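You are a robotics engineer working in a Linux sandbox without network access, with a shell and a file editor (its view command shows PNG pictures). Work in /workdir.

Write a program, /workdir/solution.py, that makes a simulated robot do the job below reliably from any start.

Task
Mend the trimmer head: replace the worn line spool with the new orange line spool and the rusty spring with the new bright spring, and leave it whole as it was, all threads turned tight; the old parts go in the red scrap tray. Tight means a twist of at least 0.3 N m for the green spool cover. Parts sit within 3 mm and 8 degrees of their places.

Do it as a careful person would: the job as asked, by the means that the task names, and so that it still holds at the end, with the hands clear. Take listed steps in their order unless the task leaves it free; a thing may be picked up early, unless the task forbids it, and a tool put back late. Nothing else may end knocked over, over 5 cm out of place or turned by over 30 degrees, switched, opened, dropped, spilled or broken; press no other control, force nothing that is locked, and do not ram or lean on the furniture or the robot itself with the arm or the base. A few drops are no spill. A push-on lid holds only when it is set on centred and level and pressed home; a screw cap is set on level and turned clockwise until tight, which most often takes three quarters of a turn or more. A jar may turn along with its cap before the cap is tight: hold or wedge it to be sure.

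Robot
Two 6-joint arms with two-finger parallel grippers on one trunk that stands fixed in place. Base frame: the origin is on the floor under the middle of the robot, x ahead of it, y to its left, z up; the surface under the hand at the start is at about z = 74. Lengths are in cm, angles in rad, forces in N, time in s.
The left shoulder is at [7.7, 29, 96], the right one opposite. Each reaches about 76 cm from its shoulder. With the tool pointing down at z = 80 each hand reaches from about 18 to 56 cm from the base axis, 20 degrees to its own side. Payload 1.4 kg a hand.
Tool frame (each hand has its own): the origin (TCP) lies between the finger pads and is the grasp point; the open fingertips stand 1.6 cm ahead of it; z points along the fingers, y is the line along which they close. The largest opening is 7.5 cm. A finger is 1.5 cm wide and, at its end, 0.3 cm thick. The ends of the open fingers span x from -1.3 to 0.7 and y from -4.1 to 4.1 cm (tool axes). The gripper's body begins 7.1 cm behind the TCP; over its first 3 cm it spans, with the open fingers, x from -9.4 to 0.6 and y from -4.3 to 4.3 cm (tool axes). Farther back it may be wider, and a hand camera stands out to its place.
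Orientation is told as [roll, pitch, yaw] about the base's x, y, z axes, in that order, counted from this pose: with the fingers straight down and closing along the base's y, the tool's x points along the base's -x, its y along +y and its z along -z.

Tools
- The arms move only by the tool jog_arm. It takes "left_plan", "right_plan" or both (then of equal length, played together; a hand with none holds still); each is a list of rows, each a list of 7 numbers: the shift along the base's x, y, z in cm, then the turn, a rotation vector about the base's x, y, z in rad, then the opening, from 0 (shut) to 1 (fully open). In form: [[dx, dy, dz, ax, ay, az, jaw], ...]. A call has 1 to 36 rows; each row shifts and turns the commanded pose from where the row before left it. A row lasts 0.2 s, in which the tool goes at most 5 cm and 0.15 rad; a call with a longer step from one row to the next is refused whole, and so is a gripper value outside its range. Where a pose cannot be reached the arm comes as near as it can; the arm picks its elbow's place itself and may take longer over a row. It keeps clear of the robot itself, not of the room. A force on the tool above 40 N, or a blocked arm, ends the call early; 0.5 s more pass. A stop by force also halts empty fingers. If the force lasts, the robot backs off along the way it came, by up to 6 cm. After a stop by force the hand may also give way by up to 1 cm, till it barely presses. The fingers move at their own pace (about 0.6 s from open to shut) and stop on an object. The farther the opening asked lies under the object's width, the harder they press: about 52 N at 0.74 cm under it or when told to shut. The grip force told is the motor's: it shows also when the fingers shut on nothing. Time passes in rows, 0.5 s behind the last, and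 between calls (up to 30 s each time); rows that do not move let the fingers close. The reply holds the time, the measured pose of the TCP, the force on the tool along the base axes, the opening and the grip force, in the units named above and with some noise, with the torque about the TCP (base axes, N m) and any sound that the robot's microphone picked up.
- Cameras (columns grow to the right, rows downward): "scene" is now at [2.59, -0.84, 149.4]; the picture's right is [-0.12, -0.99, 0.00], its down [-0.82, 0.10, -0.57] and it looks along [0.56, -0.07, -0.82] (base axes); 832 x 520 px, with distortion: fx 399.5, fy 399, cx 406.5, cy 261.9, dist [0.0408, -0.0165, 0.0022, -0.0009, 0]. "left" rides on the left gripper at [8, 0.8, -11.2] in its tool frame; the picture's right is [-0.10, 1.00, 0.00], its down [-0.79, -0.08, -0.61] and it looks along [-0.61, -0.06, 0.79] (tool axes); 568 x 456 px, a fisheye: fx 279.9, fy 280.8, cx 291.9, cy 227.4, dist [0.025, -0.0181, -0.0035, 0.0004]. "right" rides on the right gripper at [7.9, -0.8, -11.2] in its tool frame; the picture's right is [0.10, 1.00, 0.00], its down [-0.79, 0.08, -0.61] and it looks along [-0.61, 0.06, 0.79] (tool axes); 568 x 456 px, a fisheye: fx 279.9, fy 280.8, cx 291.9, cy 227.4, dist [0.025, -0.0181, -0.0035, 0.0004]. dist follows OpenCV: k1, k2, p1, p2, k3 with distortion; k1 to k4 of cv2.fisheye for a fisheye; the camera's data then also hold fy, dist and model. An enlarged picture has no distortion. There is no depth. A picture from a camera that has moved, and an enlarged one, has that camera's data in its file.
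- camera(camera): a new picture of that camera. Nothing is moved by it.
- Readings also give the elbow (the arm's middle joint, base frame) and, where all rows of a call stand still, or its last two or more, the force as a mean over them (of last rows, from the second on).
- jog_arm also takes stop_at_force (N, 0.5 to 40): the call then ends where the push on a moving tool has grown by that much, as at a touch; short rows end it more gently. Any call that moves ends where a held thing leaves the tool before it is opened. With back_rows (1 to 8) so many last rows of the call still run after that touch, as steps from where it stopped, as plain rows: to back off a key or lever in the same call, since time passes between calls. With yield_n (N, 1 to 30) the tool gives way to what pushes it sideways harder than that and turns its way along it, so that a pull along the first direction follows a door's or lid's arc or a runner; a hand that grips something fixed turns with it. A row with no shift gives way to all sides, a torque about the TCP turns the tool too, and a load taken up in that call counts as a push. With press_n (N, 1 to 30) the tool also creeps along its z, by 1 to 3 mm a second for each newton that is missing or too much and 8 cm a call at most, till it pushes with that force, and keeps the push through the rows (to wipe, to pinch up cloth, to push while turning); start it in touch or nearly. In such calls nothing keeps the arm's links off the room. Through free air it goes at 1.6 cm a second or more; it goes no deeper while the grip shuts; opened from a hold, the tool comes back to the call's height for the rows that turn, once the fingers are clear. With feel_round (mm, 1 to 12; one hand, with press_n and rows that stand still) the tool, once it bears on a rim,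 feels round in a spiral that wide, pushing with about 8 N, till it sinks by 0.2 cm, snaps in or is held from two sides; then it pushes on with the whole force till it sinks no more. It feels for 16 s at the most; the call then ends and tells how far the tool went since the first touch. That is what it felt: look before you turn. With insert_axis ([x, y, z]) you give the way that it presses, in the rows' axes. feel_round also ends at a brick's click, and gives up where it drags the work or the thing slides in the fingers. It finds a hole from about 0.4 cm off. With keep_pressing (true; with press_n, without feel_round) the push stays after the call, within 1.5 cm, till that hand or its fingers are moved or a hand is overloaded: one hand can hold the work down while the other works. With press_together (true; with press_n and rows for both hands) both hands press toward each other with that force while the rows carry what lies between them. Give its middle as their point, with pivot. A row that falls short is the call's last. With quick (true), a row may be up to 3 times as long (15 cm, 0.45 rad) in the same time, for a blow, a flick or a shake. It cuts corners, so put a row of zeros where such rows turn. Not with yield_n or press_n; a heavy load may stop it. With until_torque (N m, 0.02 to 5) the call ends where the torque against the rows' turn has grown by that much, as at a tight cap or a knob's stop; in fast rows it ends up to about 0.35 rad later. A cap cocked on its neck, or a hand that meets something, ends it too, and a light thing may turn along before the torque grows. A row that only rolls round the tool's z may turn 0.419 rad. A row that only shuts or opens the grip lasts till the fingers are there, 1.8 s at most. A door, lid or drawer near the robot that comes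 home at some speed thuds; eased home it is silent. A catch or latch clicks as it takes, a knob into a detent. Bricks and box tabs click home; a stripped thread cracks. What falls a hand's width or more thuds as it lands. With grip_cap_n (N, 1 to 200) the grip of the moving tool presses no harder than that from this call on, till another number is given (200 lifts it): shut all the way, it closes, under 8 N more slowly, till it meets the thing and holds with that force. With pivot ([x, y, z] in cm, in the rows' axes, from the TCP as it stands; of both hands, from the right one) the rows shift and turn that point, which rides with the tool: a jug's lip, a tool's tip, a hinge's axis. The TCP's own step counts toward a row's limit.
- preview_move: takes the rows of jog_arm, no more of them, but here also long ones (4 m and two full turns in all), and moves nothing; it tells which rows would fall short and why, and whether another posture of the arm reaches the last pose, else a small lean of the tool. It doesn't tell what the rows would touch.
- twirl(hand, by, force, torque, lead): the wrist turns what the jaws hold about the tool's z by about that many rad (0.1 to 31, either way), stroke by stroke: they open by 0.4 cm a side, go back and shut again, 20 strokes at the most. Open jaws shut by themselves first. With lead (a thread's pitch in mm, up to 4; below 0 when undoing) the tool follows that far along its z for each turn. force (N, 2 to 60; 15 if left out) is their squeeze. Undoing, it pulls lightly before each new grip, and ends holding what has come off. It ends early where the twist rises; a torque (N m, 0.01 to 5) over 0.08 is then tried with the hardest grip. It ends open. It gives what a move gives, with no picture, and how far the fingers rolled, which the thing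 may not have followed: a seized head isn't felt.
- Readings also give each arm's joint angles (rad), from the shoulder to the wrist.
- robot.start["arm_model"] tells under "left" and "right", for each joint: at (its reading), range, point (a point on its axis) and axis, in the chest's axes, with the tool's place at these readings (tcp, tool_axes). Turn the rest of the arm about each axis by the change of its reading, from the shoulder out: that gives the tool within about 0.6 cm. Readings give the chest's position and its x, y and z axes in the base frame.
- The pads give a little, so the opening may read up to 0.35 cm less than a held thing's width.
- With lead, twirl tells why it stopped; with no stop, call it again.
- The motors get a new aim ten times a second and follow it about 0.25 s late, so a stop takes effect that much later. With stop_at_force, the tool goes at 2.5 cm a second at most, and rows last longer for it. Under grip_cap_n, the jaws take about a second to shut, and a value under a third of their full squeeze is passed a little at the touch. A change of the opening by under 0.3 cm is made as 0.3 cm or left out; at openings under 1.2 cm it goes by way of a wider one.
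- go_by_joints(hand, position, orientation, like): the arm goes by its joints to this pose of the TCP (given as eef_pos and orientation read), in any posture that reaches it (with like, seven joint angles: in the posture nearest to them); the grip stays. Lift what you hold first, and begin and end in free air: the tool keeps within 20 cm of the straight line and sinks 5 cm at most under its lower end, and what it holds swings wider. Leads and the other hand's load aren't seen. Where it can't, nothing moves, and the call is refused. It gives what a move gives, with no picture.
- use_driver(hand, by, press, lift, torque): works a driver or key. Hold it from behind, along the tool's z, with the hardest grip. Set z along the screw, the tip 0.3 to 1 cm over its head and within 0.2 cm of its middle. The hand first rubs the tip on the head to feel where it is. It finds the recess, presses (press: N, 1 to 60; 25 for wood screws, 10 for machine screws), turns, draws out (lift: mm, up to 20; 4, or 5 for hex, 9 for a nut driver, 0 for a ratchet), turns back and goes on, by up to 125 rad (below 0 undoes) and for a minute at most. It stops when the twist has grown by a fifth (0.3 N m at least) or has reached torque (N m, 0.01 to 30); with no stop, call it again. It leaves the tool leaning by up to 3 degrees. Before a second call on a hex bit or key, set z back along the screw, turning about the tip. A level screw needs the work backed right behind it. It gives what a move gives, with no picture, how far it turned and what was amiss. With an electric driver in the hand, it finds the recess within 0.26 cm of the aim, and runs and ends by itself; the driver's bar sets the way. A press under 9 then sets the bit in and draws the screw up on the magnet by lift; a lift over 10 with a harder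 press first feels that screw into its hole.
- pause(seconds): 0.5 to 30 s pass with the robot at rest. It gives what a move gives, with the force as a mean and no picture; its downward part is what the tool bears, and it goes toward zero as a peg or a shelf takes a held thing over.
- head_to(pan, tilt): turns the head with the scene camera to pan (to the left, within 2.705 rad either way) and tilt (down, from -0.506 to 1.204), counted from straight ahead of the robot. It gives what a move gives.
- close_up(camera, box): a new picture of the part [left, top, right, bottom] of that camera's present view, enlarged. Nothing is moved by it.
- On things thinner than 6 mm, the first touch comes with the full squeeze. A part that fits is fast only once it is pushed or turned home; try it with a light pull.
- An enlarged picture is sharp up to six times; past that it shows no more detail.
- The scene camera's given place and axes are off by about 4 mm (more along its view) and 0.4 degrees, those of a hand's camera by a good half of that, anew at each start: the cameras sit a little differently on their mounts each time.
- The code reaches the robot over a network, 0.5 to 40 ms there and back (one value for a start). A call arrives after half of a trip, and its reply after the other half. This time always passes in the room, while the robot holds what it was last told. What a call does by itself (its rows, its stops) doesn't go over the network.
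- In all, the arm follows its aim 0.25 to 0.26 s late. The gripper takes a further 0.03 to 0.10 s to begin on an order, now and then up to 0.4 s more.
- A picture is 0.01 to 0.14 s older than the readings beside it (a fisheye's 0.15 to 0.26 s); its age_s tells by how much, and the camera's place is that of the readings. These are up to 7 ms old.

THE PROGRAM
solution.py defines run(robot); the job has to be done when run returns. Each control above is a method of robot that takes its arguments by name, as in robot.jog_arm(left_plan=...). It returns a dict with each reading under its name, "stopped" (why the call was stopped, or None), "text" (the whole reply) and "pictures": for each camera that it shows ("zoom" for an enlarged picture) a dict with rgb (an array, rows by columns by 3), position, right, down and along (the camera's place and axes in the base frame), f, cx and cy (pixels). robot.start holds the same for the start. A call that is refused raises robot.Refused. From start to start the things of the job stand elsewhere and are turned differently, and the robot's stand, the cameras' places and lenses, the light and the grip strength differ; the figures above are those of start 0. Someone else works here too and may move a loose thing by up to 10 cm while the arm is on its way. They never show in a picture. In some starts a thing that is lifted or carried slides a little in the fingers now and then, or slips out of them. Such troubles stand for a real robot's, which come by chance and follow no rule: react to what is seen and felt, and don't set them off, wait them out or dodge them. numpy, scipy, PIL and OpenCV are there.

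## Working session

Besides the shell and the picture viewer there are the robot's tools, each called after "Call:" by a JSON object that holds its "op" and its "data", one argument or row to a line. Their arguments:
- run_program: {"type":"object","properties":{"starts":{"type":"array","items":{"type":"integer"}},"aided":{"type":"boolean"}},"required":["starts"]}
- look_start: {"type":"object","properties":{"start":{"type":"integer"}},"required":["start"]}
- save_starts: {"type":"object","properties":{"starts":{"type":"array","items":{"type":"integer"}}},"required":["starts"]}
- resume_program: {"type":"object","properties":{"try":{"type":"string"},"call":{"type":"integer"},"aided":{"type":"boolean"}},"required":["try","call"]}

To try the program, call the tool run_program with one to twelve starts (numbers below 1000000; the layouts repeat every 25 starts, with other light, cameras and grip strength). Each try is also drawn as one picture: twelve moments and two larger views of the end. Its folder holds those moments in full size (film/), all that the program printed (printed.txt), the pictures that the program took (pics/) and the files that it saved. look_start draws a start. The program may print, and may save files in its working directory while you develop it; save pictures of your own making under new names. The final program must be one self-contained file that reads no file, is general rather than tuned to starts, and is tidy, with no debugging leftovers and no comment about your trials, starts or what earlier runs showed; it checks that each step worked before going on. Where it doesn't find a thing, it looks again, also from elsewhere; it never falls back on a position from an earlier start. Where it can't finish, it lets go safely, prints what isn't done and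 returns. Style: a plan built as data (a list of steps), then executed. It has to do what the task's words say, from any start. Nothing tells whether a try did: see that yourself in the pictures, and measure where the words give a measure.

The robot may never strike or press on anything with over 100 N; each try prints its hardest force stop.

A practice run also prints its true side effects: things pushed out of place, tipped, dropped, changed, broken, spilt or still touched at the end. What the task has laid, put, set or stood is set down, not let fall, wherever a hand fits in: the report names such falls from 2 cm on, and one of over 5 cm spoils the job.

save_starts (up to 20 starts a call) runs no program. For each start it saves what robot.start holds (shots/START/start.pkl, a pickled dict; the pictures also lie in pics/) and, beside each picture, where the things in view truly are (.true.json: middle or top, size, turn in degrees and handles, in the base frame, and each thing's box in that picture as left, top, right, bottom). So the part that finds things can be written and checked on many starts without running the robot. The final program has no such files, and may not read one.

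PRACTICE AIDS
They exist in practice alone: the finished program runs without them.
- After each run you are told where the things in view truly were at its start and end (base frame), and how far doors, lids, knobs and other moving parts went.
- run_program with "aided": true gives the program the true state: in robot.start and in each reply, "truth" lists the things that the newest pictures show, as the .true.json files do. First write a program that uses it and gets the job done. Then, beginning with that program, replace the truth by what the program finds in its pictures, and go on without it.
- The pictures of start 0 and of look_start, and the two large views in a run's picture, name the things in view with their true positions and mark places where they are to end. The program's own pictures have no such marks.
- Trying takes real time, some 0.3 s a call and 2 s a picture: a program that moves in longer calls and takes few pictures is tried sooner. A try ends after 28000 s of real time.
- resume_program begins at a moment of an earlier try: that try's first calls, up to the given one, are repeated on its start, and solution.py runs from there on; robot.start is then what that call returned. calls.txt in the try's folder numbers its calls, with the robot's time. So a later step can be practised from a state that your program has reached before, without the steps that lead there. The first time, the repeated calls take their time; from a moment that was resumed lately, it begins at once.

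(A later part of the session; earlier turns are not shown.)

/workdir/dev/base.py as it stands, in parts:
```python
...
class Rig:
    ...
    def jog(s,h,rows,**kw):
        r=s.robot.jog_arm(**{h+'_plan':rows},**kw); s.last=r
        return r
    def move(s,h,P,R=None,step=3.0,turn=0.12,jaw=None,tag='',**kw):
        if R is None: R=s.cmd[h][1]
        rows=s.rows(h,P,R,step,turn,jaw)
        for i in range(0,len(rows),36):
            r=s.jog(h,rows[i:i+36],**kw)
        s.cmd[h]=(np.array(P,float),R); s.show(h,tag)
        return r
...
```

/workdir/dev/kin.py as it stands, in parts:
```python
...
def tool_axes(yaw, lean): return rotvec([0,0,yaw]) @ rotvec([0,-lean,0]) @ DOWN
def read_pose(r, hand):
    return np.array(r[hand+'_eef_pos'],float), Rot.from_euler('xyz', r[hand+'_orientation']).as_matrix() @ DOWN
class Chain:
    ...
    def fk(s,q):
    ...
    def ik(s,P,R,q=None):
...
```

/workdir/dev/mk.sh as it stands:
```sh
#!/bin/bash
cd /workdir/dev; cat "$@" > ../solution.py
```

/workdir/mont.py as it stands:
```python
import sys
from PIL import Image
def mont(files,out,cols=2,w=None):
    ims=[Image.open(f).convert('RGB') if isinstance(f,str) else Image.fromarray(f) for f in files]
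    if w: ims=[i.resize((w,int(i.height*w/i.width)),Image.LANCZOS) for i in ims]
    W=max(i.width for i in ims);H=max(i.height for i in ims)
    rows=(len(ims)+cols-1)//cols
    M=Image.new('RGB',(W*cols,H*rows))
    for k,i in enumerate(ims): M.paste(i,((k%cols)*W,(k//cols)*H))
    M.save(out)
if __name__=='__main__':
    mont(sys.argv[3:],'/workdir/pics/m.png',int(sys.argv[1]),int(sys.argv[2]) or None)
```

View /workdir/pics/m2.png

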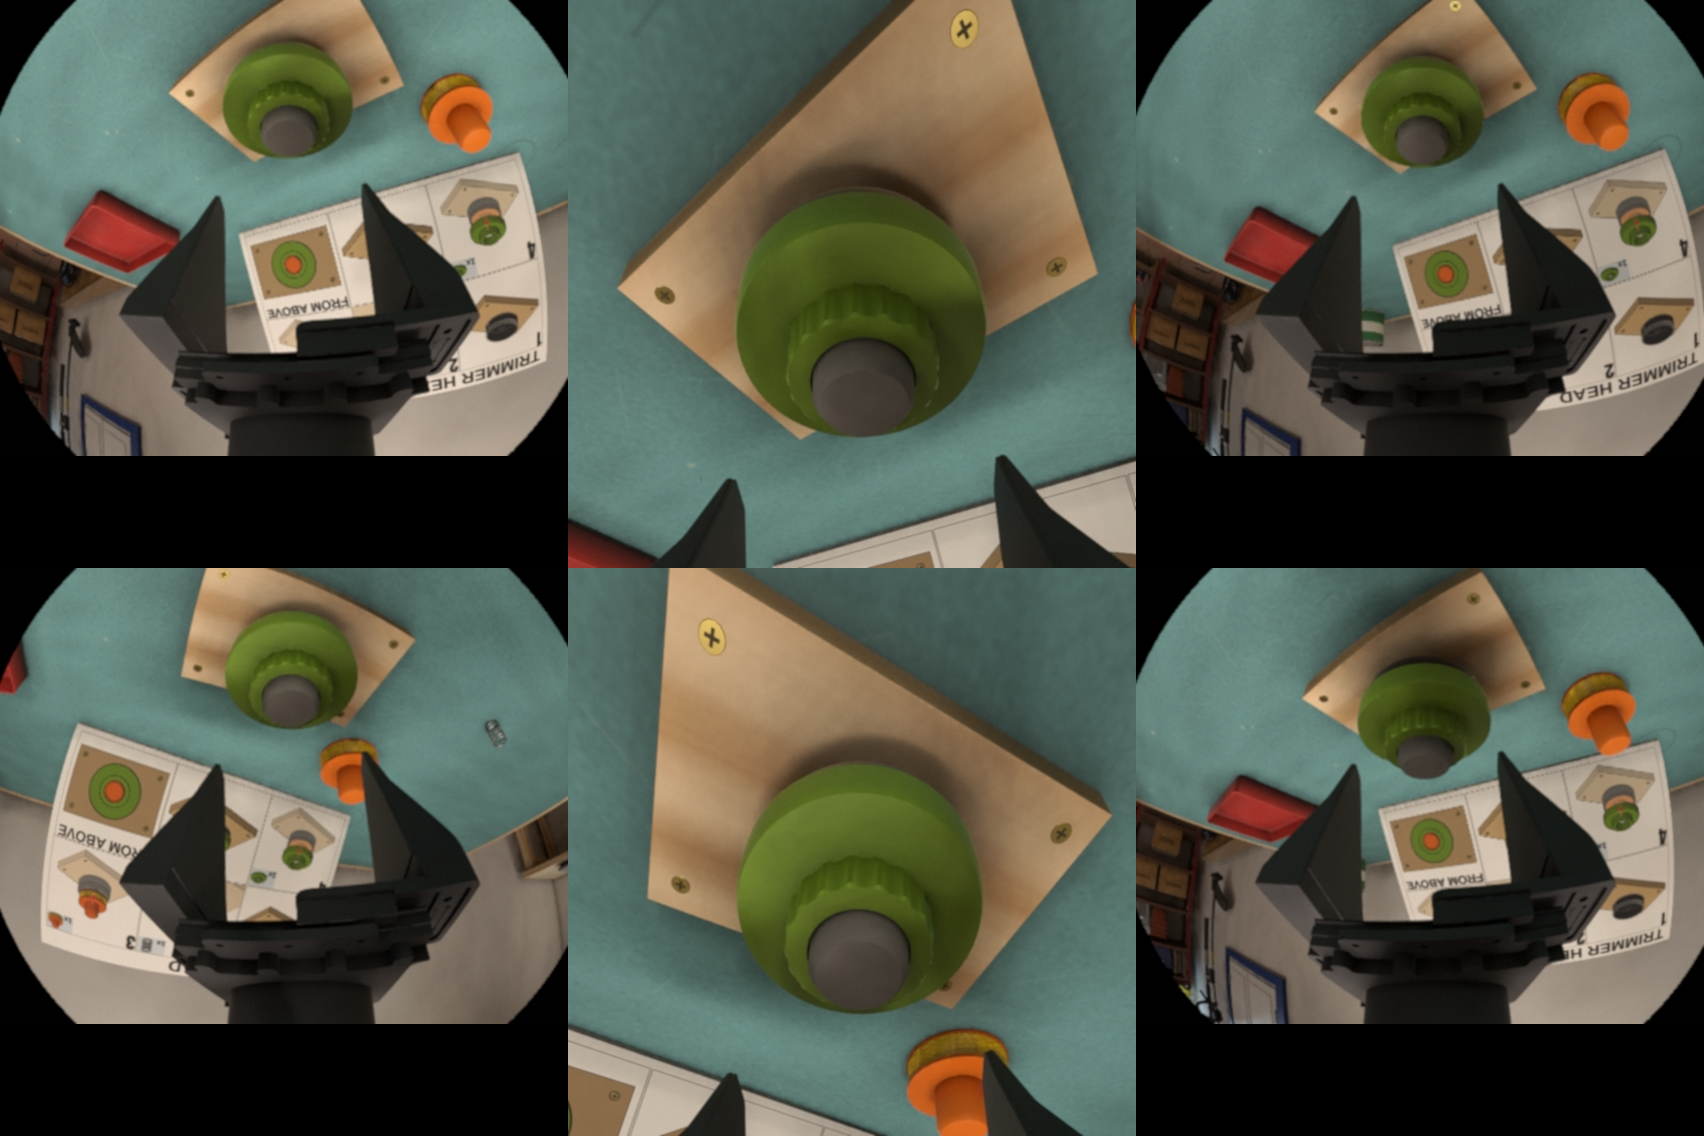

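View /workdir/pics/m.png

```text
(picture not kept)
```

```bash
cd /workdir/dev && cat > e2.py <<'EOF'
def run(robot):
    g=Rig(robot); log=[]
    H=np.array([51,3,90.]); az=np.arctan2(-27,45); L=np.radians(20)
    def mv(P,R=None,tag='',**k):
        g.move('left',P,R,tag=tag,**k); log.append((tag,g.cmd['left'],{k:v for k,v in g.last.items() if k not in('pictures',)}))
    R0=tool_axes(az,L)
    mv(H,R0,'home')
    for d in ([0,0,4],[0,0,-4],[-4,2.4,0],[2,-1.2,0],[2,3.4,0],[-2,-3.4,0],[0,0,10],[0,0,1],[0,0,-1]):
        mv(H+d,R0,'out%s'%d); mv(H,R0,'back'); mv(H,R0,'still')
    for y in (1,-1):
        mv(H,tool_axes(az+y,L),'yaw'); mv(H,R0,'back'); mv(H,R0,'still')
    for y in (0.3,-0.1):
        mv(H,tool_axes(az,L+y),'lean'); mv(H,R0,'back'); mv(H,R0,'still')
    for d in ([0,0,4],[0,0,-4]):
        mv(H+d,R0,'slowout%s'%d,step=0.3); mv(H,R0,'back',step=0.3); mv(H,R0,'still')
    r=robot.preview_move(left_plan=[[30,0,0,0,0,0,1]]); print(r['text'])
    r=robot.preview_move(left_plan=[[0,0,0,0,0,0,1]]); print(r)
    pickle.dump(log,open('log.pkl','wb'))
EOF
./mk.sh kin.py base.py e2.py
cat > an2.py <<'EOF'
from kin import *
import sys
np.set_printoptions(precision=2,suppress=True,linewidth=200)
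d=pickle.load(open('../shots/0/start.pkl','rb'))
C=Chain(d['arm_model']['left'],np.array(d['chest position']))
for tag,(P,R),r in pickle.load(open(sys.argv[1],'rb')):
    q=np.array(r['left_joint angles'])[[0,1,3,4,5,6]]
    qc,e=C.ik(P,R,q); p,Rm,J,_=C.fk(q)
    tau=-(J[:3].T@np.array(r['left_contact_force'])/100+J[3:].T@np.array(r['left_torque']))
    pm,Rr=read_pose(r,'left')
    print('%-18s'%tag,'t%.1f'%r['t'],'dp',pm-P,'qc-q',np.round((qc-q)*1000).astype(int),'tau',tau)
EOF
```

```text
(no output)
```

Call:
{"op": "run_program", "data": {
  "starts": [0],
  "aided": true
}}

```text
start 0: the program ran to its end; ended at 55 s after 48 calls; force stops 0; side effects: none; picture: runs/006_start0/film.png
truly, at the start (base frame, cm): bright spring middle [48.6, 27.4, 75.4], turned 79.0 degrees; orange line spool middle [62.1, 15.1, 76.9], turned 174.0 degrees; green spool cover middle [51.0, 3.0, 80.2], turned -90.0 degrees; worn line spool middle [51.0, 3.0, 80.1], turned -90.0 degrees; trimmer scrap top [54.5, -35.0, 74.4], turned -90.0 degrees; red scrap tray middle [54.5, -35.0, 75.5], turned -90.0 degrees
truly, at the end (base frame, cm): bright spring middle [48.6, 27.4, 75.4], turned 79.0 degrees; orange line spool middle [62.1, 15.1, 76.9], turned 174.0 degrees; green spool cover middle [51.0, 3.0, 80.2], turned -90.0 degrees; worn line spool middle [51.0, 3.0, 80.1], turned -90.0 degrees; trimmer scrap top [54.5, -35.0, 74.4], turned -90.0 degrees; leaflet middle [80.5, 1.1, 87.3], turned -99.0 degrees; red scrap tray middle [54.5, -35.0, 75.5], turned -90.0 degrees
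 [-11.3, 8.5, -2.3] T [-0.11, -0.05, -0.08] w 7.49 0.0  
lean t39.1 l p [51.79  2.83 87.09] dp [ 0.79 -0.17 -2.91] dR [-2.52 -3.43 -0.38] F [-9.4, 7.2, -1.9] T [-0.07, -0.07, -0.07] w 7.49 0.1  
back t39.8 l p [48.95  4.5  83.39] dp [-2.05  1.5  -6.61] dR [ 2.8   5.4  -0.26] F [11.8, -6.2, -2.5] T [0.04, 0.13, -0.08] w 7.49 0.0  
still t40.5 l p [50.29  3.7  84.78] dp [-0.71  0.7  -5.22] dR [ 0.53  1.62 -0.28] F [11.8, -6.8, 1.2] T [0.03, 0.13, -0.1] w 7.49 0.0  
slowout[0, 0, 4] t43.8 l p [50.38  3.65 87.77] dp [-0.62  0.65 -6.23] dR [ 0.59  1.72 -0.28] F [1.5, 1.0, -4.7] T [-0.08, -0.09, -0.1] w 7.49 0.1  
back t47.1 l p [50.33  3.63 85.08] dp [-0.67  0.63 -4.92] dR [ 0.39  1.38 -0.28] F [10.4, -5.5, 0.1] T [0.05, 0.11, -0.07] w 7.49 0.0  
still t47.9 l p [50.36  3.63 85.05] dp [-0.64  0.63 -4.95] dR [ 0.39  1.38 -0.28] F [11.6, -6.0, 0.4] T [0.03, 0.13, -0.07] w 7.49 0.0  
slowout[0, 0, -4] t51.2 l p [50.6   3.4  82.67] dp [-0.4   0.4  -3.33] dR [-0.53 -0.15 -0.29] F [3.5, -1.6, 1.8] T [0.05, 0.12, -0.09] w 7.49 0.0  
back t54.5 l p [50.23  3.59 84.25] dp [-0.77  0.59 -5.75] dR [ 0.36  1.33 -0.28] F [-1.2, 1.3, -4.3] T [-0.07, -0.07, -0.08] w 7.49 0.1  
still t55.2 l p [50.18  3.62 84.26] dp [-0.82  0.62 -5.74] dR [ 0.42  1.43 -0.28] F [-2.9, 1.6, -3.9] T [-0.07, -0.09, -0.13] w 7.49 0.1  
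left hand would fall short: row 1 (row 1: the arm can't take that pose from this posture; short by 25.5 cm and 0.0 rad; no clear posture reaches the last pose from here)
{'stopped': None, 'text': 'every row is in reach', 'every row is in reach': '', 'truth': [{'name': 'bright spring', 'centre': [48.6, 27.4, 75.4], 'size': [1.9, 1.9, 2.8], 'yaw': 79.0, 'tilt': 0, 'foot_top_z': [74.0, 76.8]}, {'name': 'orange line spool', 'centre': [62.1, 15.1, 76.9], 'size': [7.0, 7.0, 5.8], 'yaw': 174.0, 'tilt': 0, 'foot_top_z': [74.0, 79.8]}, {'name': 'green spool cover', 'centre': [51.0, 3.0, 80.2], 'size': [8.9, 8.9, 3.2], 'yaw': -90.0, 'tilt': 0, 'foot_top_z': [78.6, 81.8]}, {'name': 'worn line spool', 'centre': [51.0, 3.0, 80.1], 'size': [7.0, 7.0, 5.8], 'yaw': -90.0, 'tilt': 0, 'foot_top_z': [77.2, 83.1]}, {'name': 'trimmer scrap', 'top': [54.5, -35.0, 74.4], 'size': [19.4, 14.4], 'yaw': -90.0}, {'name': 'leaflet', 'centre': [80.5, 1.1, 87.3], 'size': [42.0, 19.3, 26.5], 'yaw': -99.0, 'tilt': 0, 'foot_top_z': [74.0, 100.5]}, {'name': 'red scrap tray', 'centre': [54.5, -35.0, 75.5], 'size': [20.0, 15.0, 3.0], 'yaw': -90.0, 'tilt': 0, 'foot_top_z': [74.0, 77.0]}], 'pictures': {}}
```

```bash
cd /workdir/dev && python3 an2.py $(ls -d ../runs/*/ | tail -1)log.pkl
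```

```text
home               t2.1 dp [-0.78  0.17  0.47] qc-q [ -6  23 -21 -16  -9 -26] tau [-0.1  -2.09 -3.62 -3.31 -0.02 -0.07]
out[0, 0, 4]       t3.1 dp [ 0.66 -0.58  1.66] qc-q [ -5  54 -49  66  -5  -7] tau [-0.03 -1.04 -2.49 -3.07 -0.03 -0.09]
back               t4.0 dp [-0.91  0.36 -1.06] qc-q [ -5 -19   2 -36  -5  -7] tau [-0.29  1.81  3.15  2.84  0.08 -0.12]
still              t4.7 dp [-0.42  0.07 -1.12] qc-q [ -5 -19  -4  -7  -5  -7] tau [-0.42  2.01  3.78  3.49  0.08 -0.08]
out[0, 0, -4]      t5.6 dp [-0.71  0.22 -0.63] qc-q [ -5 -18  17 -37  -5  -7] tau [-0.33  1.49  2.74  2.3   0.1  -0.11]
back               t6.6 dp [ 0.23 -0.31 -1.43] qc-q [ -5 -20 -20  40  -5  -7] tau [-0.68 -1.13 -1.07 -0.58  0.19 -0.15]
still              t7.3 dp [-0.22 -0.03 -1.48] qc-q [ -5 -20 -18  13  -5  -7] tau [ 0.01 -2.32 -2.04 -1.02 -0.05 -0.06]
out[-4, 2.4, 0]    t8.2 dp [-0.49  0.18 -0.99] qc-q [ -5 -39  32 -45  -5  -5] tau [-0.57  1.57  3.26  2.46  0.17 -0.17]
back               t9.1 dp [ 0.75 -0.61  0.96] qc-q [-5 20 -7 43 -5 -7] tau [-0.29 -1.87 -3.34 -3.03  0.05 -0.09]
still              t9.8 dp [ 0.1  -0.2   0.69] qc-q [-5 13  1  6 -5 -7] tau [-0.46 -2.16 -3.95 -3.64  0.11 -0.1 ]
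out[2, -1.2, 0]    t10.6 dp [ 0.43 -0.41  0.97] qc-q [ -5  61 -92  75  -5  -7] tau [-0.58 -0.08 -0.75 -1.26  0.14 -0.12]
back               t11.3 dp [-1.54  0.81 -2.3 ] qc-q [ -5 -35 -14 -46  -5  -7] tau [ 0.01  0.66  2.71  3.02 -0.06 -0.06]
still              t12.0 dp [-1.16  0.56 -2.1 ] qc-q [ -5 -17 -46  -6  -5  -7] tau [-0.42 -2.2  -1.11  0.01  0.07 -0.09]
out[2, 3.4, 0]     t12.9 dp [-1.06  0.78 -2.08] qc-q [  2  -7 -59   5 -15 -15] tau [ 0.23 -2.16 -1.42 -0.39 -0.07 -0.1 ]
back               t13.8 dp [-0.87  0.64 -1.96] qc-q [  4 -15 -42   1  14  23] tau [-0.28  0.02  1.52  1.88  0.03  0.11]
still              t14.6 dp [-0.89  0.51 -1.93] qc-q [  2 -15 -42   1  14  16] tau [-0.31 -0.38  1.41  1.98  0.15  0.06]
out[-2, -3.4, 0]   t15.5 dp [-0.97  0.67 -1.91] qc-q [  5   0 -69  14  21  21] tau [ 0.02 -0.8  -0.12  0.36 -0.02  0.07]
back               t16.4 dp [-0.62  0.53 -1.59] qc-q [  1  -6 -48  12  -7 -16] tau [ 0.13  2.29  4.36  3.96 -0.   -0.12]
still              t17.1 dp [-0.57  0.67 -1.62] qc-q [  2  -6 -49  13  -7  -7] tau [ 0.31  2.26  4.16  3.72 -0.15 -0.05]
out[0, 0, 10]      t18.3 dp [ 0.41  0.08 -1.97] qc-q [  2 -99 145 -22  -7  -5] tau [-0.28  0.91  0.22 -0.41  0.06 -0.09]
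back               t19.6 dp [-1.29  0.98 -5.12] qc-q [   1   14 -224  155   -7   -7] tau [ 0.24  1.46  2.97  2.47 -0.09 -0.05]
still              t20.3 dp [-0.83  0.7  -5.1 ] qc-q [   1   14 -226  179   -7   -7] tau [-0.3   1.46  3.63  3.2   0.07 -0.12]
out[0, 0, 1]       t21.0 dp [-0.82  0.72 -6.07] qc-q [   2   23 -280  225   -7   -7] tau [-0.37 -1.6  -0.63  0.26  0.09 -0.07]
back               t21.8 dp [-0.86  0.7  -5.08] qc-q [   1   14 -226  177   -7   -7] tau [-0.03  0.73  2.13  1.93 -0.01 -0.06]
still              t22.5 dp [-0.87  0.68 -5.08] qc-q [   1   14 -226  177   -7   -7] tau [-0.58  1.    2.84  2.59  0.17 -0.13]
out[0, 0, -1]      t23.2 dp [-0.73  0.58 -4.46] qc-q [   1    9 -192  160   -7   -7] tau [ 0.22  1.48  2.77  2.22 -0.09 -0.07]
back               t23.9 dp [-0.63  0.55 -5.45] qc-q [   1   14 -241  205   -7   -7] tau [ 0.08 -1.29 -1.19 -0.53 -0.03 -0.09]
still              t24.6 dp [-0.65  0.57 -5.43] qc-q [   1   14 -241  204   -7   -7] tau [ 0.05 -1.5  -1.15 -0.37 -0.04 -0.06]
yaw                t27.0 dp [-0.19  0.35 -3.24] qc-q [   7  220 -566  381   16   41] tau [ 1.05 -3.07 -4.62 -3.84 -0.18  0.65]
back               t29.3 dp [-1.14  0.39 -5.56] qc-q [  -8    4 -222  176  -21  -38] tau [-0.55  0.22  2.05  2.16  0.13 -0.14]
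still              t30.0 dp [-1.14  0.38 -5.56] qc-q [  -8    4 -222  176  -10  -10] tau [-0.55  0.1   1.48  1.59  0.13 -0.14]
yaw                t32.3 dp [-0.38  0.08 -3.25] qc-q [  -7  218 -561  375  -19  -38] tau [-1.27 -2.81 -4.54 -3.92  0.31 -0.69]
back               t34.6 dp [-0.9   0.83 -5.74] qc-q [   8    4 -231  183   21   40] tau [ 0.29  0.34  2.23  2.28 -0.03  0.1 ]
still              t35.4 dp [-0.9   0.83 -5.73] qc-q [   8    4 -231  183   12   16] tau [ 0.68  0.48  2.2   2.16 -0.18  0.16]
lean               t36.5 dp [-1.54  1.21 -5.84] qc-q [   8  -60 -108   84   11   10] tau [ 0.2   0.41  2.72  2.05 -0.02  0.08]
back               t37.6 dp [ 0.66 -0.09 -3.19] qc-q [   6   67 -266  272    9   10] tau [ 0.44 -1.91 -3.72 -2.99 -0.1   0.15]
still              t38.3 dp [-0.39  0.51 -3.45] qc-q [   6   63 -257  214    9   10] tau [ 0.72 -2.38 -4.3  -3.38 -0.16  0.11]
lean               t39.1 dp [ 0.79 -0.17 -2.91] qc-q [   6  181 -479  359    9   10] tau [ 0.67 -1.93 -3.1  -2.81 -0.19  0.12]
back               t39.8 dp [-2.05  1.5  -6.61] qc-q [   6  -15 -224  130    9    9] tau [ 0.27  0.35  2.93  3.08 -0.07  0.11]
still              t40.5 dp [-0.71  0.7  -5.22] qc-q [   6   13 -226  184    9    9] tau [-0.01  1.99  3.91  3.21  0.04  0.09]
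slowout[0, 0, 4]   t43.8 dp [-0.62  0.65 -6.23] qc-q [   6  101 -436  303   11    9] tau [ 0.74 -2.15 -1.04  0.15 -0.22  0.16]
back               t47.1 dp [-0.67  0.63 -4.92] qc-q [   6   14 -219  177    9    7] tau [ 0.23  1.22  3.07  2.73 -0.06  0.09]
still              t47.9 dp [-0.64  0.63 -4.95] qc-q [   6   14 -220  181    9    7] tau [ 0.33  1.5   3.5   3.04 -0.07  0.09]
slowout[0, 0, -4]  t51.2 dp [-0.4   0.4  -3.33] qc-q [   4   12 -156  152    9    7] tau [ 0.13  1.28  1.51  0.87 -0.02  0.1 ]
back               t54.5 dp [-0.77  0.59 -5.75] qc-q [   4   16 -253  216    9    7] tau [ 0.18 -2.23 -1.6  -0.47 -0.04  0.09]
still              t55.2 dp [-0.82  0.62 -5.74] qc-q [   4   16 -253  212    9    7] tau [-0.19 -2.2  -1.91 -0.82  0.07  0.11]
```

```bash
cd /workdir/dev && cat > e2.py <<'EOF'
import re
def run(robot):
    g=Rig(robot); log=[]; g.show=lambda *a:None
    H=np.array([48,5,90.]); az=np.arctan2(-27,45); L=np.radians(20)
    def probe():
        o=[]
        for d in ([0,0,100],[60,-36,0]):
            t=robot.preview_move(left_plan=[[*d,0,0,0,1]])['text']
            o.append(float(re.search(r'short by ([\d.]+)',t).group(1)))
        return o
    def mv(P,R,tag='',hold=3,**k):
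        rows=g.rows('left',P,R,**k)+[[0,0,0,0,0,0,1]]*hold
        r=g.jog('left',rows); g.cmd['left']=(P,R)
        log.append((tag+' %s'%probe(),g.cmd['left'],{k:v for k,v in g.last.items() if k not in('pictures',)}))
    R0=tool_axes(az,L)
    mv(H,R0,'home')
    for hold in (3,0):
      for d in ([0,0,4],[0,0,-4],[2,-1.2,0],[0,0,10],[0,0,1],[0,0,-1]):
        mv(H+d,R0,'o%s'%d,hold); mv(H,R0,'back',hold); mv(H,R0,'still',hold)
    pickle.dump(log,open('log.pkl','wb'))
EOF
./mk.sh kin.py base.py e2.py; sed -i "s/%-18s/%-28s/" an2.py
```

```text
(no output)
```

Call:
{"op": "run_program", "data": {
  "starts": [0]
}}

```text
start 0: the program ran to its end; ended at 45 s after 111 calls; force stops 0; side effects: none; picture: runs/007_start0/film.png
truly, at the start (base frame, cm): bright spring middle [48.6, 27.4, 75.4], turned 79.0 degrees; orange line spool middle [62.1, 15.1, 76.9], turned 174.0 degrees; green spool cover middle [51.0, 3.0, 80.2], turned -90.0 degrees; worn line spool middle [51.0, 3.0, 80.1], turned -90.0 degrees; trimmer scrap top [54.5, -35.0, 74.4], turned -90.0 degrees; red scrap tray middle [54.5, -35.0, 75.5], turned -90.0 degrees
truly, at the end (base frame, cm): bright spring middle [48.6, 27.4, 75.4], turned 79.0 degrees; orange line spool middle [62.1, 15.1, 76.9], turned 174.0 degrees; green spool cover middle [51.0, 3.0, 80.2], turned -90.0 degrees; worn line spool middle [51.0, 3.0, 80.1], turned -90.0 degrees; trimmer scrap top [54.5, -35.0, 74.4], turned -90.0 degrees; leaflet middle [80.5, 1.1, 87.3], turned -99.0 degrees; red scrap tray middle [54.5, -35.0, 75.5], turned -90.0 degrees
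```

```bash
cd /workdir/dev && python3 an2.py $(ls -d ../runs/*/ | tail -1)log.pkl
```

```text
home [88.8, 64.4]            t2.5 dp [-0.85  0.3   0.42] qc-q [ -6  30 -31  -9  -8  -6] tau [-0.12 -1.44 -3.53 -2.96 -0.   -0.1 ]
o[0, 0, 4] [92.8, 65.9]      t4.1 dp [-0.16 -0.03  0.29] qc-q [ -4  31 -45  34  -8  -6] tau [-0.55 -1.48 -2.37 -1.74  0.15 -0.12]
back [88.8, 64.3]            t5.7 dp [-0.13 -0.09  1.2 ] qc-q [-6 30 -5 -2 -8 -6] tau [-0.13  1.25  0.97  0.26 -0.02 -0.09]
still [88.8, 64.3]           t7.0 dp [-0.13 -0.07  1.18] qc-q [-4 30 -5 -2 -8 -6] tau [-0.18  1.15  1.05  0.4   0.01 -0.09]
o[0, 0, -4] [84.8, 63.0]     t8.6 dp [ 0.01 -0.18  1.08] qc-q [-6 23  2 -6 -8 -6] tau [-0.69  1.    0.47 -0.13  0.17 -0.11]
back [88.8, 64.3]            t10.2 dp [-0.15 -0.06 -0.74] qc-q [ -4  -1 -24  24  -8  -6] tau [-0.35 -0.87 -1.3  -0.82  0.07 -0.15]
still [88.8, 64.3]           t11.5 dp [-0.14 -0.05 -0.73] qc-q [ -4  -1 -24  24  -8  -6] tau [-0.94 -1.51 -1.71 -0.87  0.26 -0.17]
o[2, -1.2, 0] [92.9, 66.8]   t12.9 dp [ 0.15 -0.23  0.75] qc-q [ -4  22 -15  20  -8  -5] tau [-0.25 -1.76 -3.36 -2.84  0.06 -0.09]
back [88.8, 64.5]            t14.3 dp [-0.27  0.04 -1.25] qc-q [ -4 -29   5  -9  -8  -6] tau [ 0.03  0.89  3.02  2.66 -0.03 -0.08]
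still [88.8, 64.5]           t15.6 dp [-0.27  0.05 -1.24] qc-q [ -4 -29   5  -9  -8  -6] tau [-0.17  0.84  2.82  2.48  0.03 -0.12]
o[0, 0, 10] [99.0, 69.3]     t17.6 dp [ 0.05 -0.02  0.92] qc-q [ -2  38 -36  29  -8  -4] tau [-0.58 -1.43 -1.97 -1.83  0.13 -0.07]
back [88.8, 64.4]            t19.6 dp [-0.25  0.07 -1.05] qc-q [ -4 -27  11 -14  -8  -6] tau [-0.27  1.43  3.7   3.11  0.06 -0.08]
still [88.8, 64.4]           t20.9 dp [-0.25  0.08 -1.04] qc-q [ -4 -27  11 -12  -8  -6] tau [ 0.17  1.21  3.2   2.69 -0.12 -0.05]
o[0, 0, 1] [90.0, 64.8]      t22.3 dp [-0.27  0.11 -2.  ] qc-q [ -2 -30 -24  22  -8  -4] tau [-0.2  -1.7  -0.65  0.35  0.02 -0.08]
back [88.8, 64.3]            t23.7 dp [-0.27  0.09 -1.17] qc-q [ -2 -26   4  -7  -8  -6] tau [-0.13  1.6   3.78  3.07  0.01 -0.08]
still [88.8, 64.3]           t25.0 dp [-0.28  0.1  -1.16] qc-q [ -2 -26   4  -7  -8  -6] tau [-0.65  0.96  3.1   2.72  0.19 -0.12]
o[0, 0, -1] [87.6, 63.9]     t26.4 dp [-0.23  0.07 -0.86] qc-q [ -2 -23   7  -9  -8  -6] tau [ 0.02  1.22  3.19  2.62 -0.07 -0.04]
back [88.8, 64.4]            t27.8 dp [-0.21  0.08 -1.81] qc-q [ -2 -26 -26  26  -8  -4] tau [-0.07 -1.03  0.2   0.85 -0.01 -0.09]
still [88.8, 64.4]           t29.1 dp [-0.19  0.09 -1.81] qc-q [ -2 -24 -24  26  -8  -4] tau [-0.3  -1.1   0.09  0.77  0.08 -0.13]
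o[0, 0, 4] [93.0, 66.0]      t30.1 dp [ 0.26 -0.13 -1.73] qc-q [ -2 -17 -38  49  -6  -4] tau [-0.35 -1.28 -0.68  0.07  0.1  -0.11]
back [88.8, 64.3]            t31.1 dp [-0.71  0.38 -0.72] qc-q [ -2 -12  -2 -28  -8  -4] tau [-0.48  1.22  2.85  2.28  0.14 -0.12]
still [88.8, 64.3]           t31.8 dp [-0.31  0.16 -0.7 ] qc-q [ -2 -13  -3  -7  -8  -4] tau [-0.39  1.44  3.25  2.58  0.12 -0.14]
o[0, 0, -4] [84.8, 63.0]     t32.8 dp [-0.37  0.17  0.56] qc-q [ -2  12   2 -25  -8  -6] tau [-0.11  0.65  1.02  0.61 -0.02 -0.06]
back [88.8, 64.3]            t33.8 dp [ 0.24 -0.17 -1.13] qc-q [ -2 -12 -24  42  -8  -4] tau [-0.12 -1.83 -1.62 -0.64 -0.   -0.05]
still [88.8, 64.3]           t34.5 dp [-0.18  0.07 -1.2 ] qc-q [ -2 -12 -23  23  -8  -4] tau [-0.19 -1.76 -1.55 -0.59  0.04 -0.07]
o[2, -1.2, 0] [92.9, 66.9]   t35.3 dp [ 0.66 -0.46  1.54] qc-q [ -2  41 -26  50  -8  -3] tau [ 0.3  -1.75 -3.41 -2.89 -0.12 -0.07]
back [88.8, 64.3]            t36.1 dp [-0.78  0.44 -2.16] qc-q [ -2 -50  12 -33  -6  -4] tau [-0.3   0.65  3.12  2.94  0.06 -0.09]
still [88.8, 64.3]           t36.8 dp [-0.16  0.09 -1.19] qc-q [ -2 -31  11 -11  -6  -4] tau [-0.09  1.33  3.65  3.12 -0.03 -0.06]
o[0, 0, 10] [99.1, 69.3]     t38.2 dp [ 0.97 -0.53  1.88] qc-q [ -1  50 -31  75  -6  -2] tau [-0.08 -0.84 -2.33 -2.87 -0.02 -0.05]
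back [88.8, 64.4]            t39.6 dp [-0.87  0.51 -1.27] qc-q [ -2 -24  -2 -33  -6  -4] tau [-0.38  1.48  3.3   2.62  0.09 -0.11]
still [88.8, 64.4]           t40.3 dp [-0.28  0.17 -1.18] qc-q [ -2 -24  -2  -5  -6  -4] tau [ 0.39  0.82  2.93  2.6  -0.13 -0.04]
o[0, 0, 1] [89.8, 64.7]      t41.1 dp [-0.33  0.18 -2.14] qc-q [ -2 -27 -36  29  -6  -4] tau [-0.31 -2.03 -1.28 -0.14  0.06 -0.09]
back [88.8, 64.4]            t41.9 dp [-0.3   0.2  -1.14] qc-q [ -2 -22   0  -7  -6  -4] tau [-0.48  1.37  3.51  2.92  0.12 -0.11]
still [88.8, 64.4]           t42.6 dp [-0.26  0.18 -1.13] qc-q [ -2 -22   0  -5  -6  -4] tau [-0.37  1.13  3.21  2.73  0.11 -0.09]
o[0, 0, -1] [87.6, 64.1]     t43.4 dp [-0.41  0.26 -1.  ] qc-q [ -2 -18  -2 -11  -6  -4] tau [-0.17  1.06  3.02  2.52 -0.   -0.1 ]
back [88.8, 64.3]            t44.2 dp [-0.29  0.19 -2.03] qc-q [ -2 -22 -37  33  -6  -4] tau [-0.42 -1.33 -0.07  0.74  0.09 -0.1 ]
still [88.8, 64.3]           t44.9 dp [-0.36  0.23 -1.98] qc-q [ -2 -22 -37  30  -6  -4] tau [-0.25 -1.67 -0.54  0.45  0.05 -0.1 ]
```

```bash
cd /workdir/dev && cat > e3.py <<'EOF'
def run(robot):
    g=Rig(robot); log=[]; g.show=lambda *a:None
    C=Chain(robot.start['arm_model']['left'],np.array(robot.start['chest position']))
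    H=np.array([48,5,90.]); az=np.arctan2(-27,45); L=np.radians(20)
    g.move('left',H,tool_axes(az,L))
    q0,_=C.ik(*g.cmd['left'])
    A=np.array([20,60,60,40,25,25])*1e-3
    seq=list(np.arange(0,1,0.05))+list(np.arange(1,-1,-0.05))+list(np.arange(-1,1,0.05))
    for a in seq:
        qc=q0+A*a; P,R,_,_=C.fk(qc)
        r=g.jog('left',g.rows('left',P,R)+[[0,0,0,0,0,0,1]]); g.cmd['left']=(P,R)
        q,_=C.ik(*read_pose(r,'left'),qc)
        log.append(np.r_[qc-q0,q-q0,np.array(r['left_joint angles'])[[0,1,3,4,5,6]]-q0,r['left_contact_force'],r['left_torque']])
    np.save('log.npy',np.array(log))
    # reach limit
    for d in np.arange(2,8,0.5):
        P=g.cmd['left'][0]+d*np.array([np.cos(az),np.sin(az),0])
        t=robot.preview_move(left_plan=[[*(P-g.cmd['left'][0]),0,0,0,1]])['text']
        print(d,C.ik(P,g.cmd['left'][1]),t[-90:])
EOF
./mk.sh kin.py base.py e3.py
cat > plot.py <<'EOF'
import numpy as np, cv2
def plot(series,w=400,h=300,title=''):
    im=np.full((h,w,3),255,np.uint8)
    X=np.concatenate([s[0] for s in series]);Y=np.concatenate([s[1] for s in series])
    x0,x1,y0,y1=X.min(),X.max()+1e-9,Y.min(),Y.max()+1e-9
    f=lambda x,y:(int(20+(x-x0)/(x1-x0)*(w-40)),int(h-20-(y-y0)/(y1-y0)*(h-40)))
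    cv2.line(im,f(x0,0),f(x1,0),(200,200,200));cv2.line(im,f(0,y0),f(0,y1),(200,200,200))
    for s,c in zip(series,[(200,0,0),(0,140,0),(0,0,220),(0,0,0),(200,0,200),(0,160,160)]):
        p=[f(x,y) for x,y in zip(*s)]
        for a,b in zip(p,p[1:]): cv2.line(im,a,b,c,1,cv2.LINE_AA)
        for a in p: cv2.circle(im,a,2,c,-1)
    cv2.putText(im,f'{title} x[{x0:.3g},{x1:.3g}] y[{y0:.3g},{y1:.3g}]',(3,12),0,0.42,(0,0,0),1,cv2.LINE_AA)
    return im
EOF
cp ../mont.py .
```

```text
(no output)
```

Call:
{"op": "run_program", "data": {
  "starts": [0],
  "aided": true
}}

```text
start 0: the program ran to its end; ended at 95 s after 113 calls; force stops 0; side effects: none; picture: runs/008_start0/film.png
truly, at the start (base frame, cm): bright spring middle [48.6, 27.4, 75.4], turned 79.0 degrees; orange line spool middle [62.1, 15.1, 76.9], turned 174.0 degrees; green spool cover middle [51.0, 3.0, 80.2], turned -90.0 degrees; worn line spool middle [51.0, 3.0, 80.1], turned -90.0 degrees; trimmer scrap top [54.5, -35.0, 74.4], turned -90.0 degrees; red scrap tray middle [54.5, -35.0, 75.5], turned -90.0 degrees
truly, at the end (base frame, cm): bright spring middle [48.6, 27.4, 75.4], turned 79.0 degrees; orange line spool middle [62.1, 15.1, 76.9], turned 174.0 degrees; green spool cover middle [51.0, 3.0, 80.2], turned -90.0 degrees; worn line spool middle [51.0, 3.0, 80.1], turned -90.0 degrees; trimmer scrap top [54.5, -35.0, 74.4], turned -90.0 degrees; leaflet middle [80.5, 1.1, 87.3], turned -99.0 degrees; red scrap tray middle [54.5, -35.0, 75.5], turned -90.0 degrees
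2.0 (array([0.55, 0.88, 1.03, 1.03, 1.59, 0.02]), np.float64(0.0019429975848200764)) every row is in reach
2.5 (array([0.55, 0.91, 0.98, 1.06, 1.59, 0.02]), np.float64(0.002418362458286858)) every row is in reach
3.0 (array([0.55, 0.94, 0.92, 1.08, 1.59, 0.02]), np.float64(0.003361072427648308)) every row is in reach
3.5 (array([0.55, 0.97, 0.87, 1.11, 1.59, 0.02]), np.float64(0.005667410816934573)) every row is in reach
4.0 (array([0.55, 1.01, 0.8 , 1.14, 1.59, 0.02]), np.float64(0.0009346487261427807)) every row is in reach
4.5 (array([0.55, 1.04, 0.73, 1.17, 1.59, 0.02]), np.float64(0.0024505723616088707)) every row is in reach
5.0 (array([0.55, 1.09, 0.65, 1.21, 1.59, 0.02]), np.float64(0.006598276783861887)) every row is in reach
5.5 (array([0.55, 1.14, 0.55, 1.26, 1.59, 0.02]), np.float64(0.0038217965973693477)) every row is in reach
6.0 (array([0.55, 1.22, 0.38, 1.34, 1.59, 0.02]), np.float64(0.007250240810016084)) every row is in reach
6.5 (array([0.55, 1.29, 0.24, 1.4 , 1.59, 0.02]), np.float64(0.23595961627870854))  from here; it does with the tool turned by [0.07, -0.244, 0.035] rad about the base axes)
7.0 (array([0.55, 1.23, 0.36, 1.33, 1.59, 0.02]), np.float64(0.6709542980666233))  from here; it does with the tool turned by [0.07, -0.244, 0.035] rad about the base axes)
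7.5 (array([0.55, 1.38, 0.07, 1.48, 1.59, 0.02]), np.float64(1.3298350432848272))  from here; it does with the tool turned by [0.07, -0.244, 0.035] rad about the base axes)
```

```bash
cd /workdir/dev && python3 -c "
from plot import *; from mont import mont; import glob
L=np.load(sorted(glob.glob('../runs/*/log.npy'))[-1])
mont([plot([(L[:,j]*1e3,L[:,6+j]*1e3),(L[:,j]*1e3,L[:,12+j]*1e3)],title=f'j{j}') for j in range(6)],'../pics/m.png',3)
"
```

```text
(no output)
```

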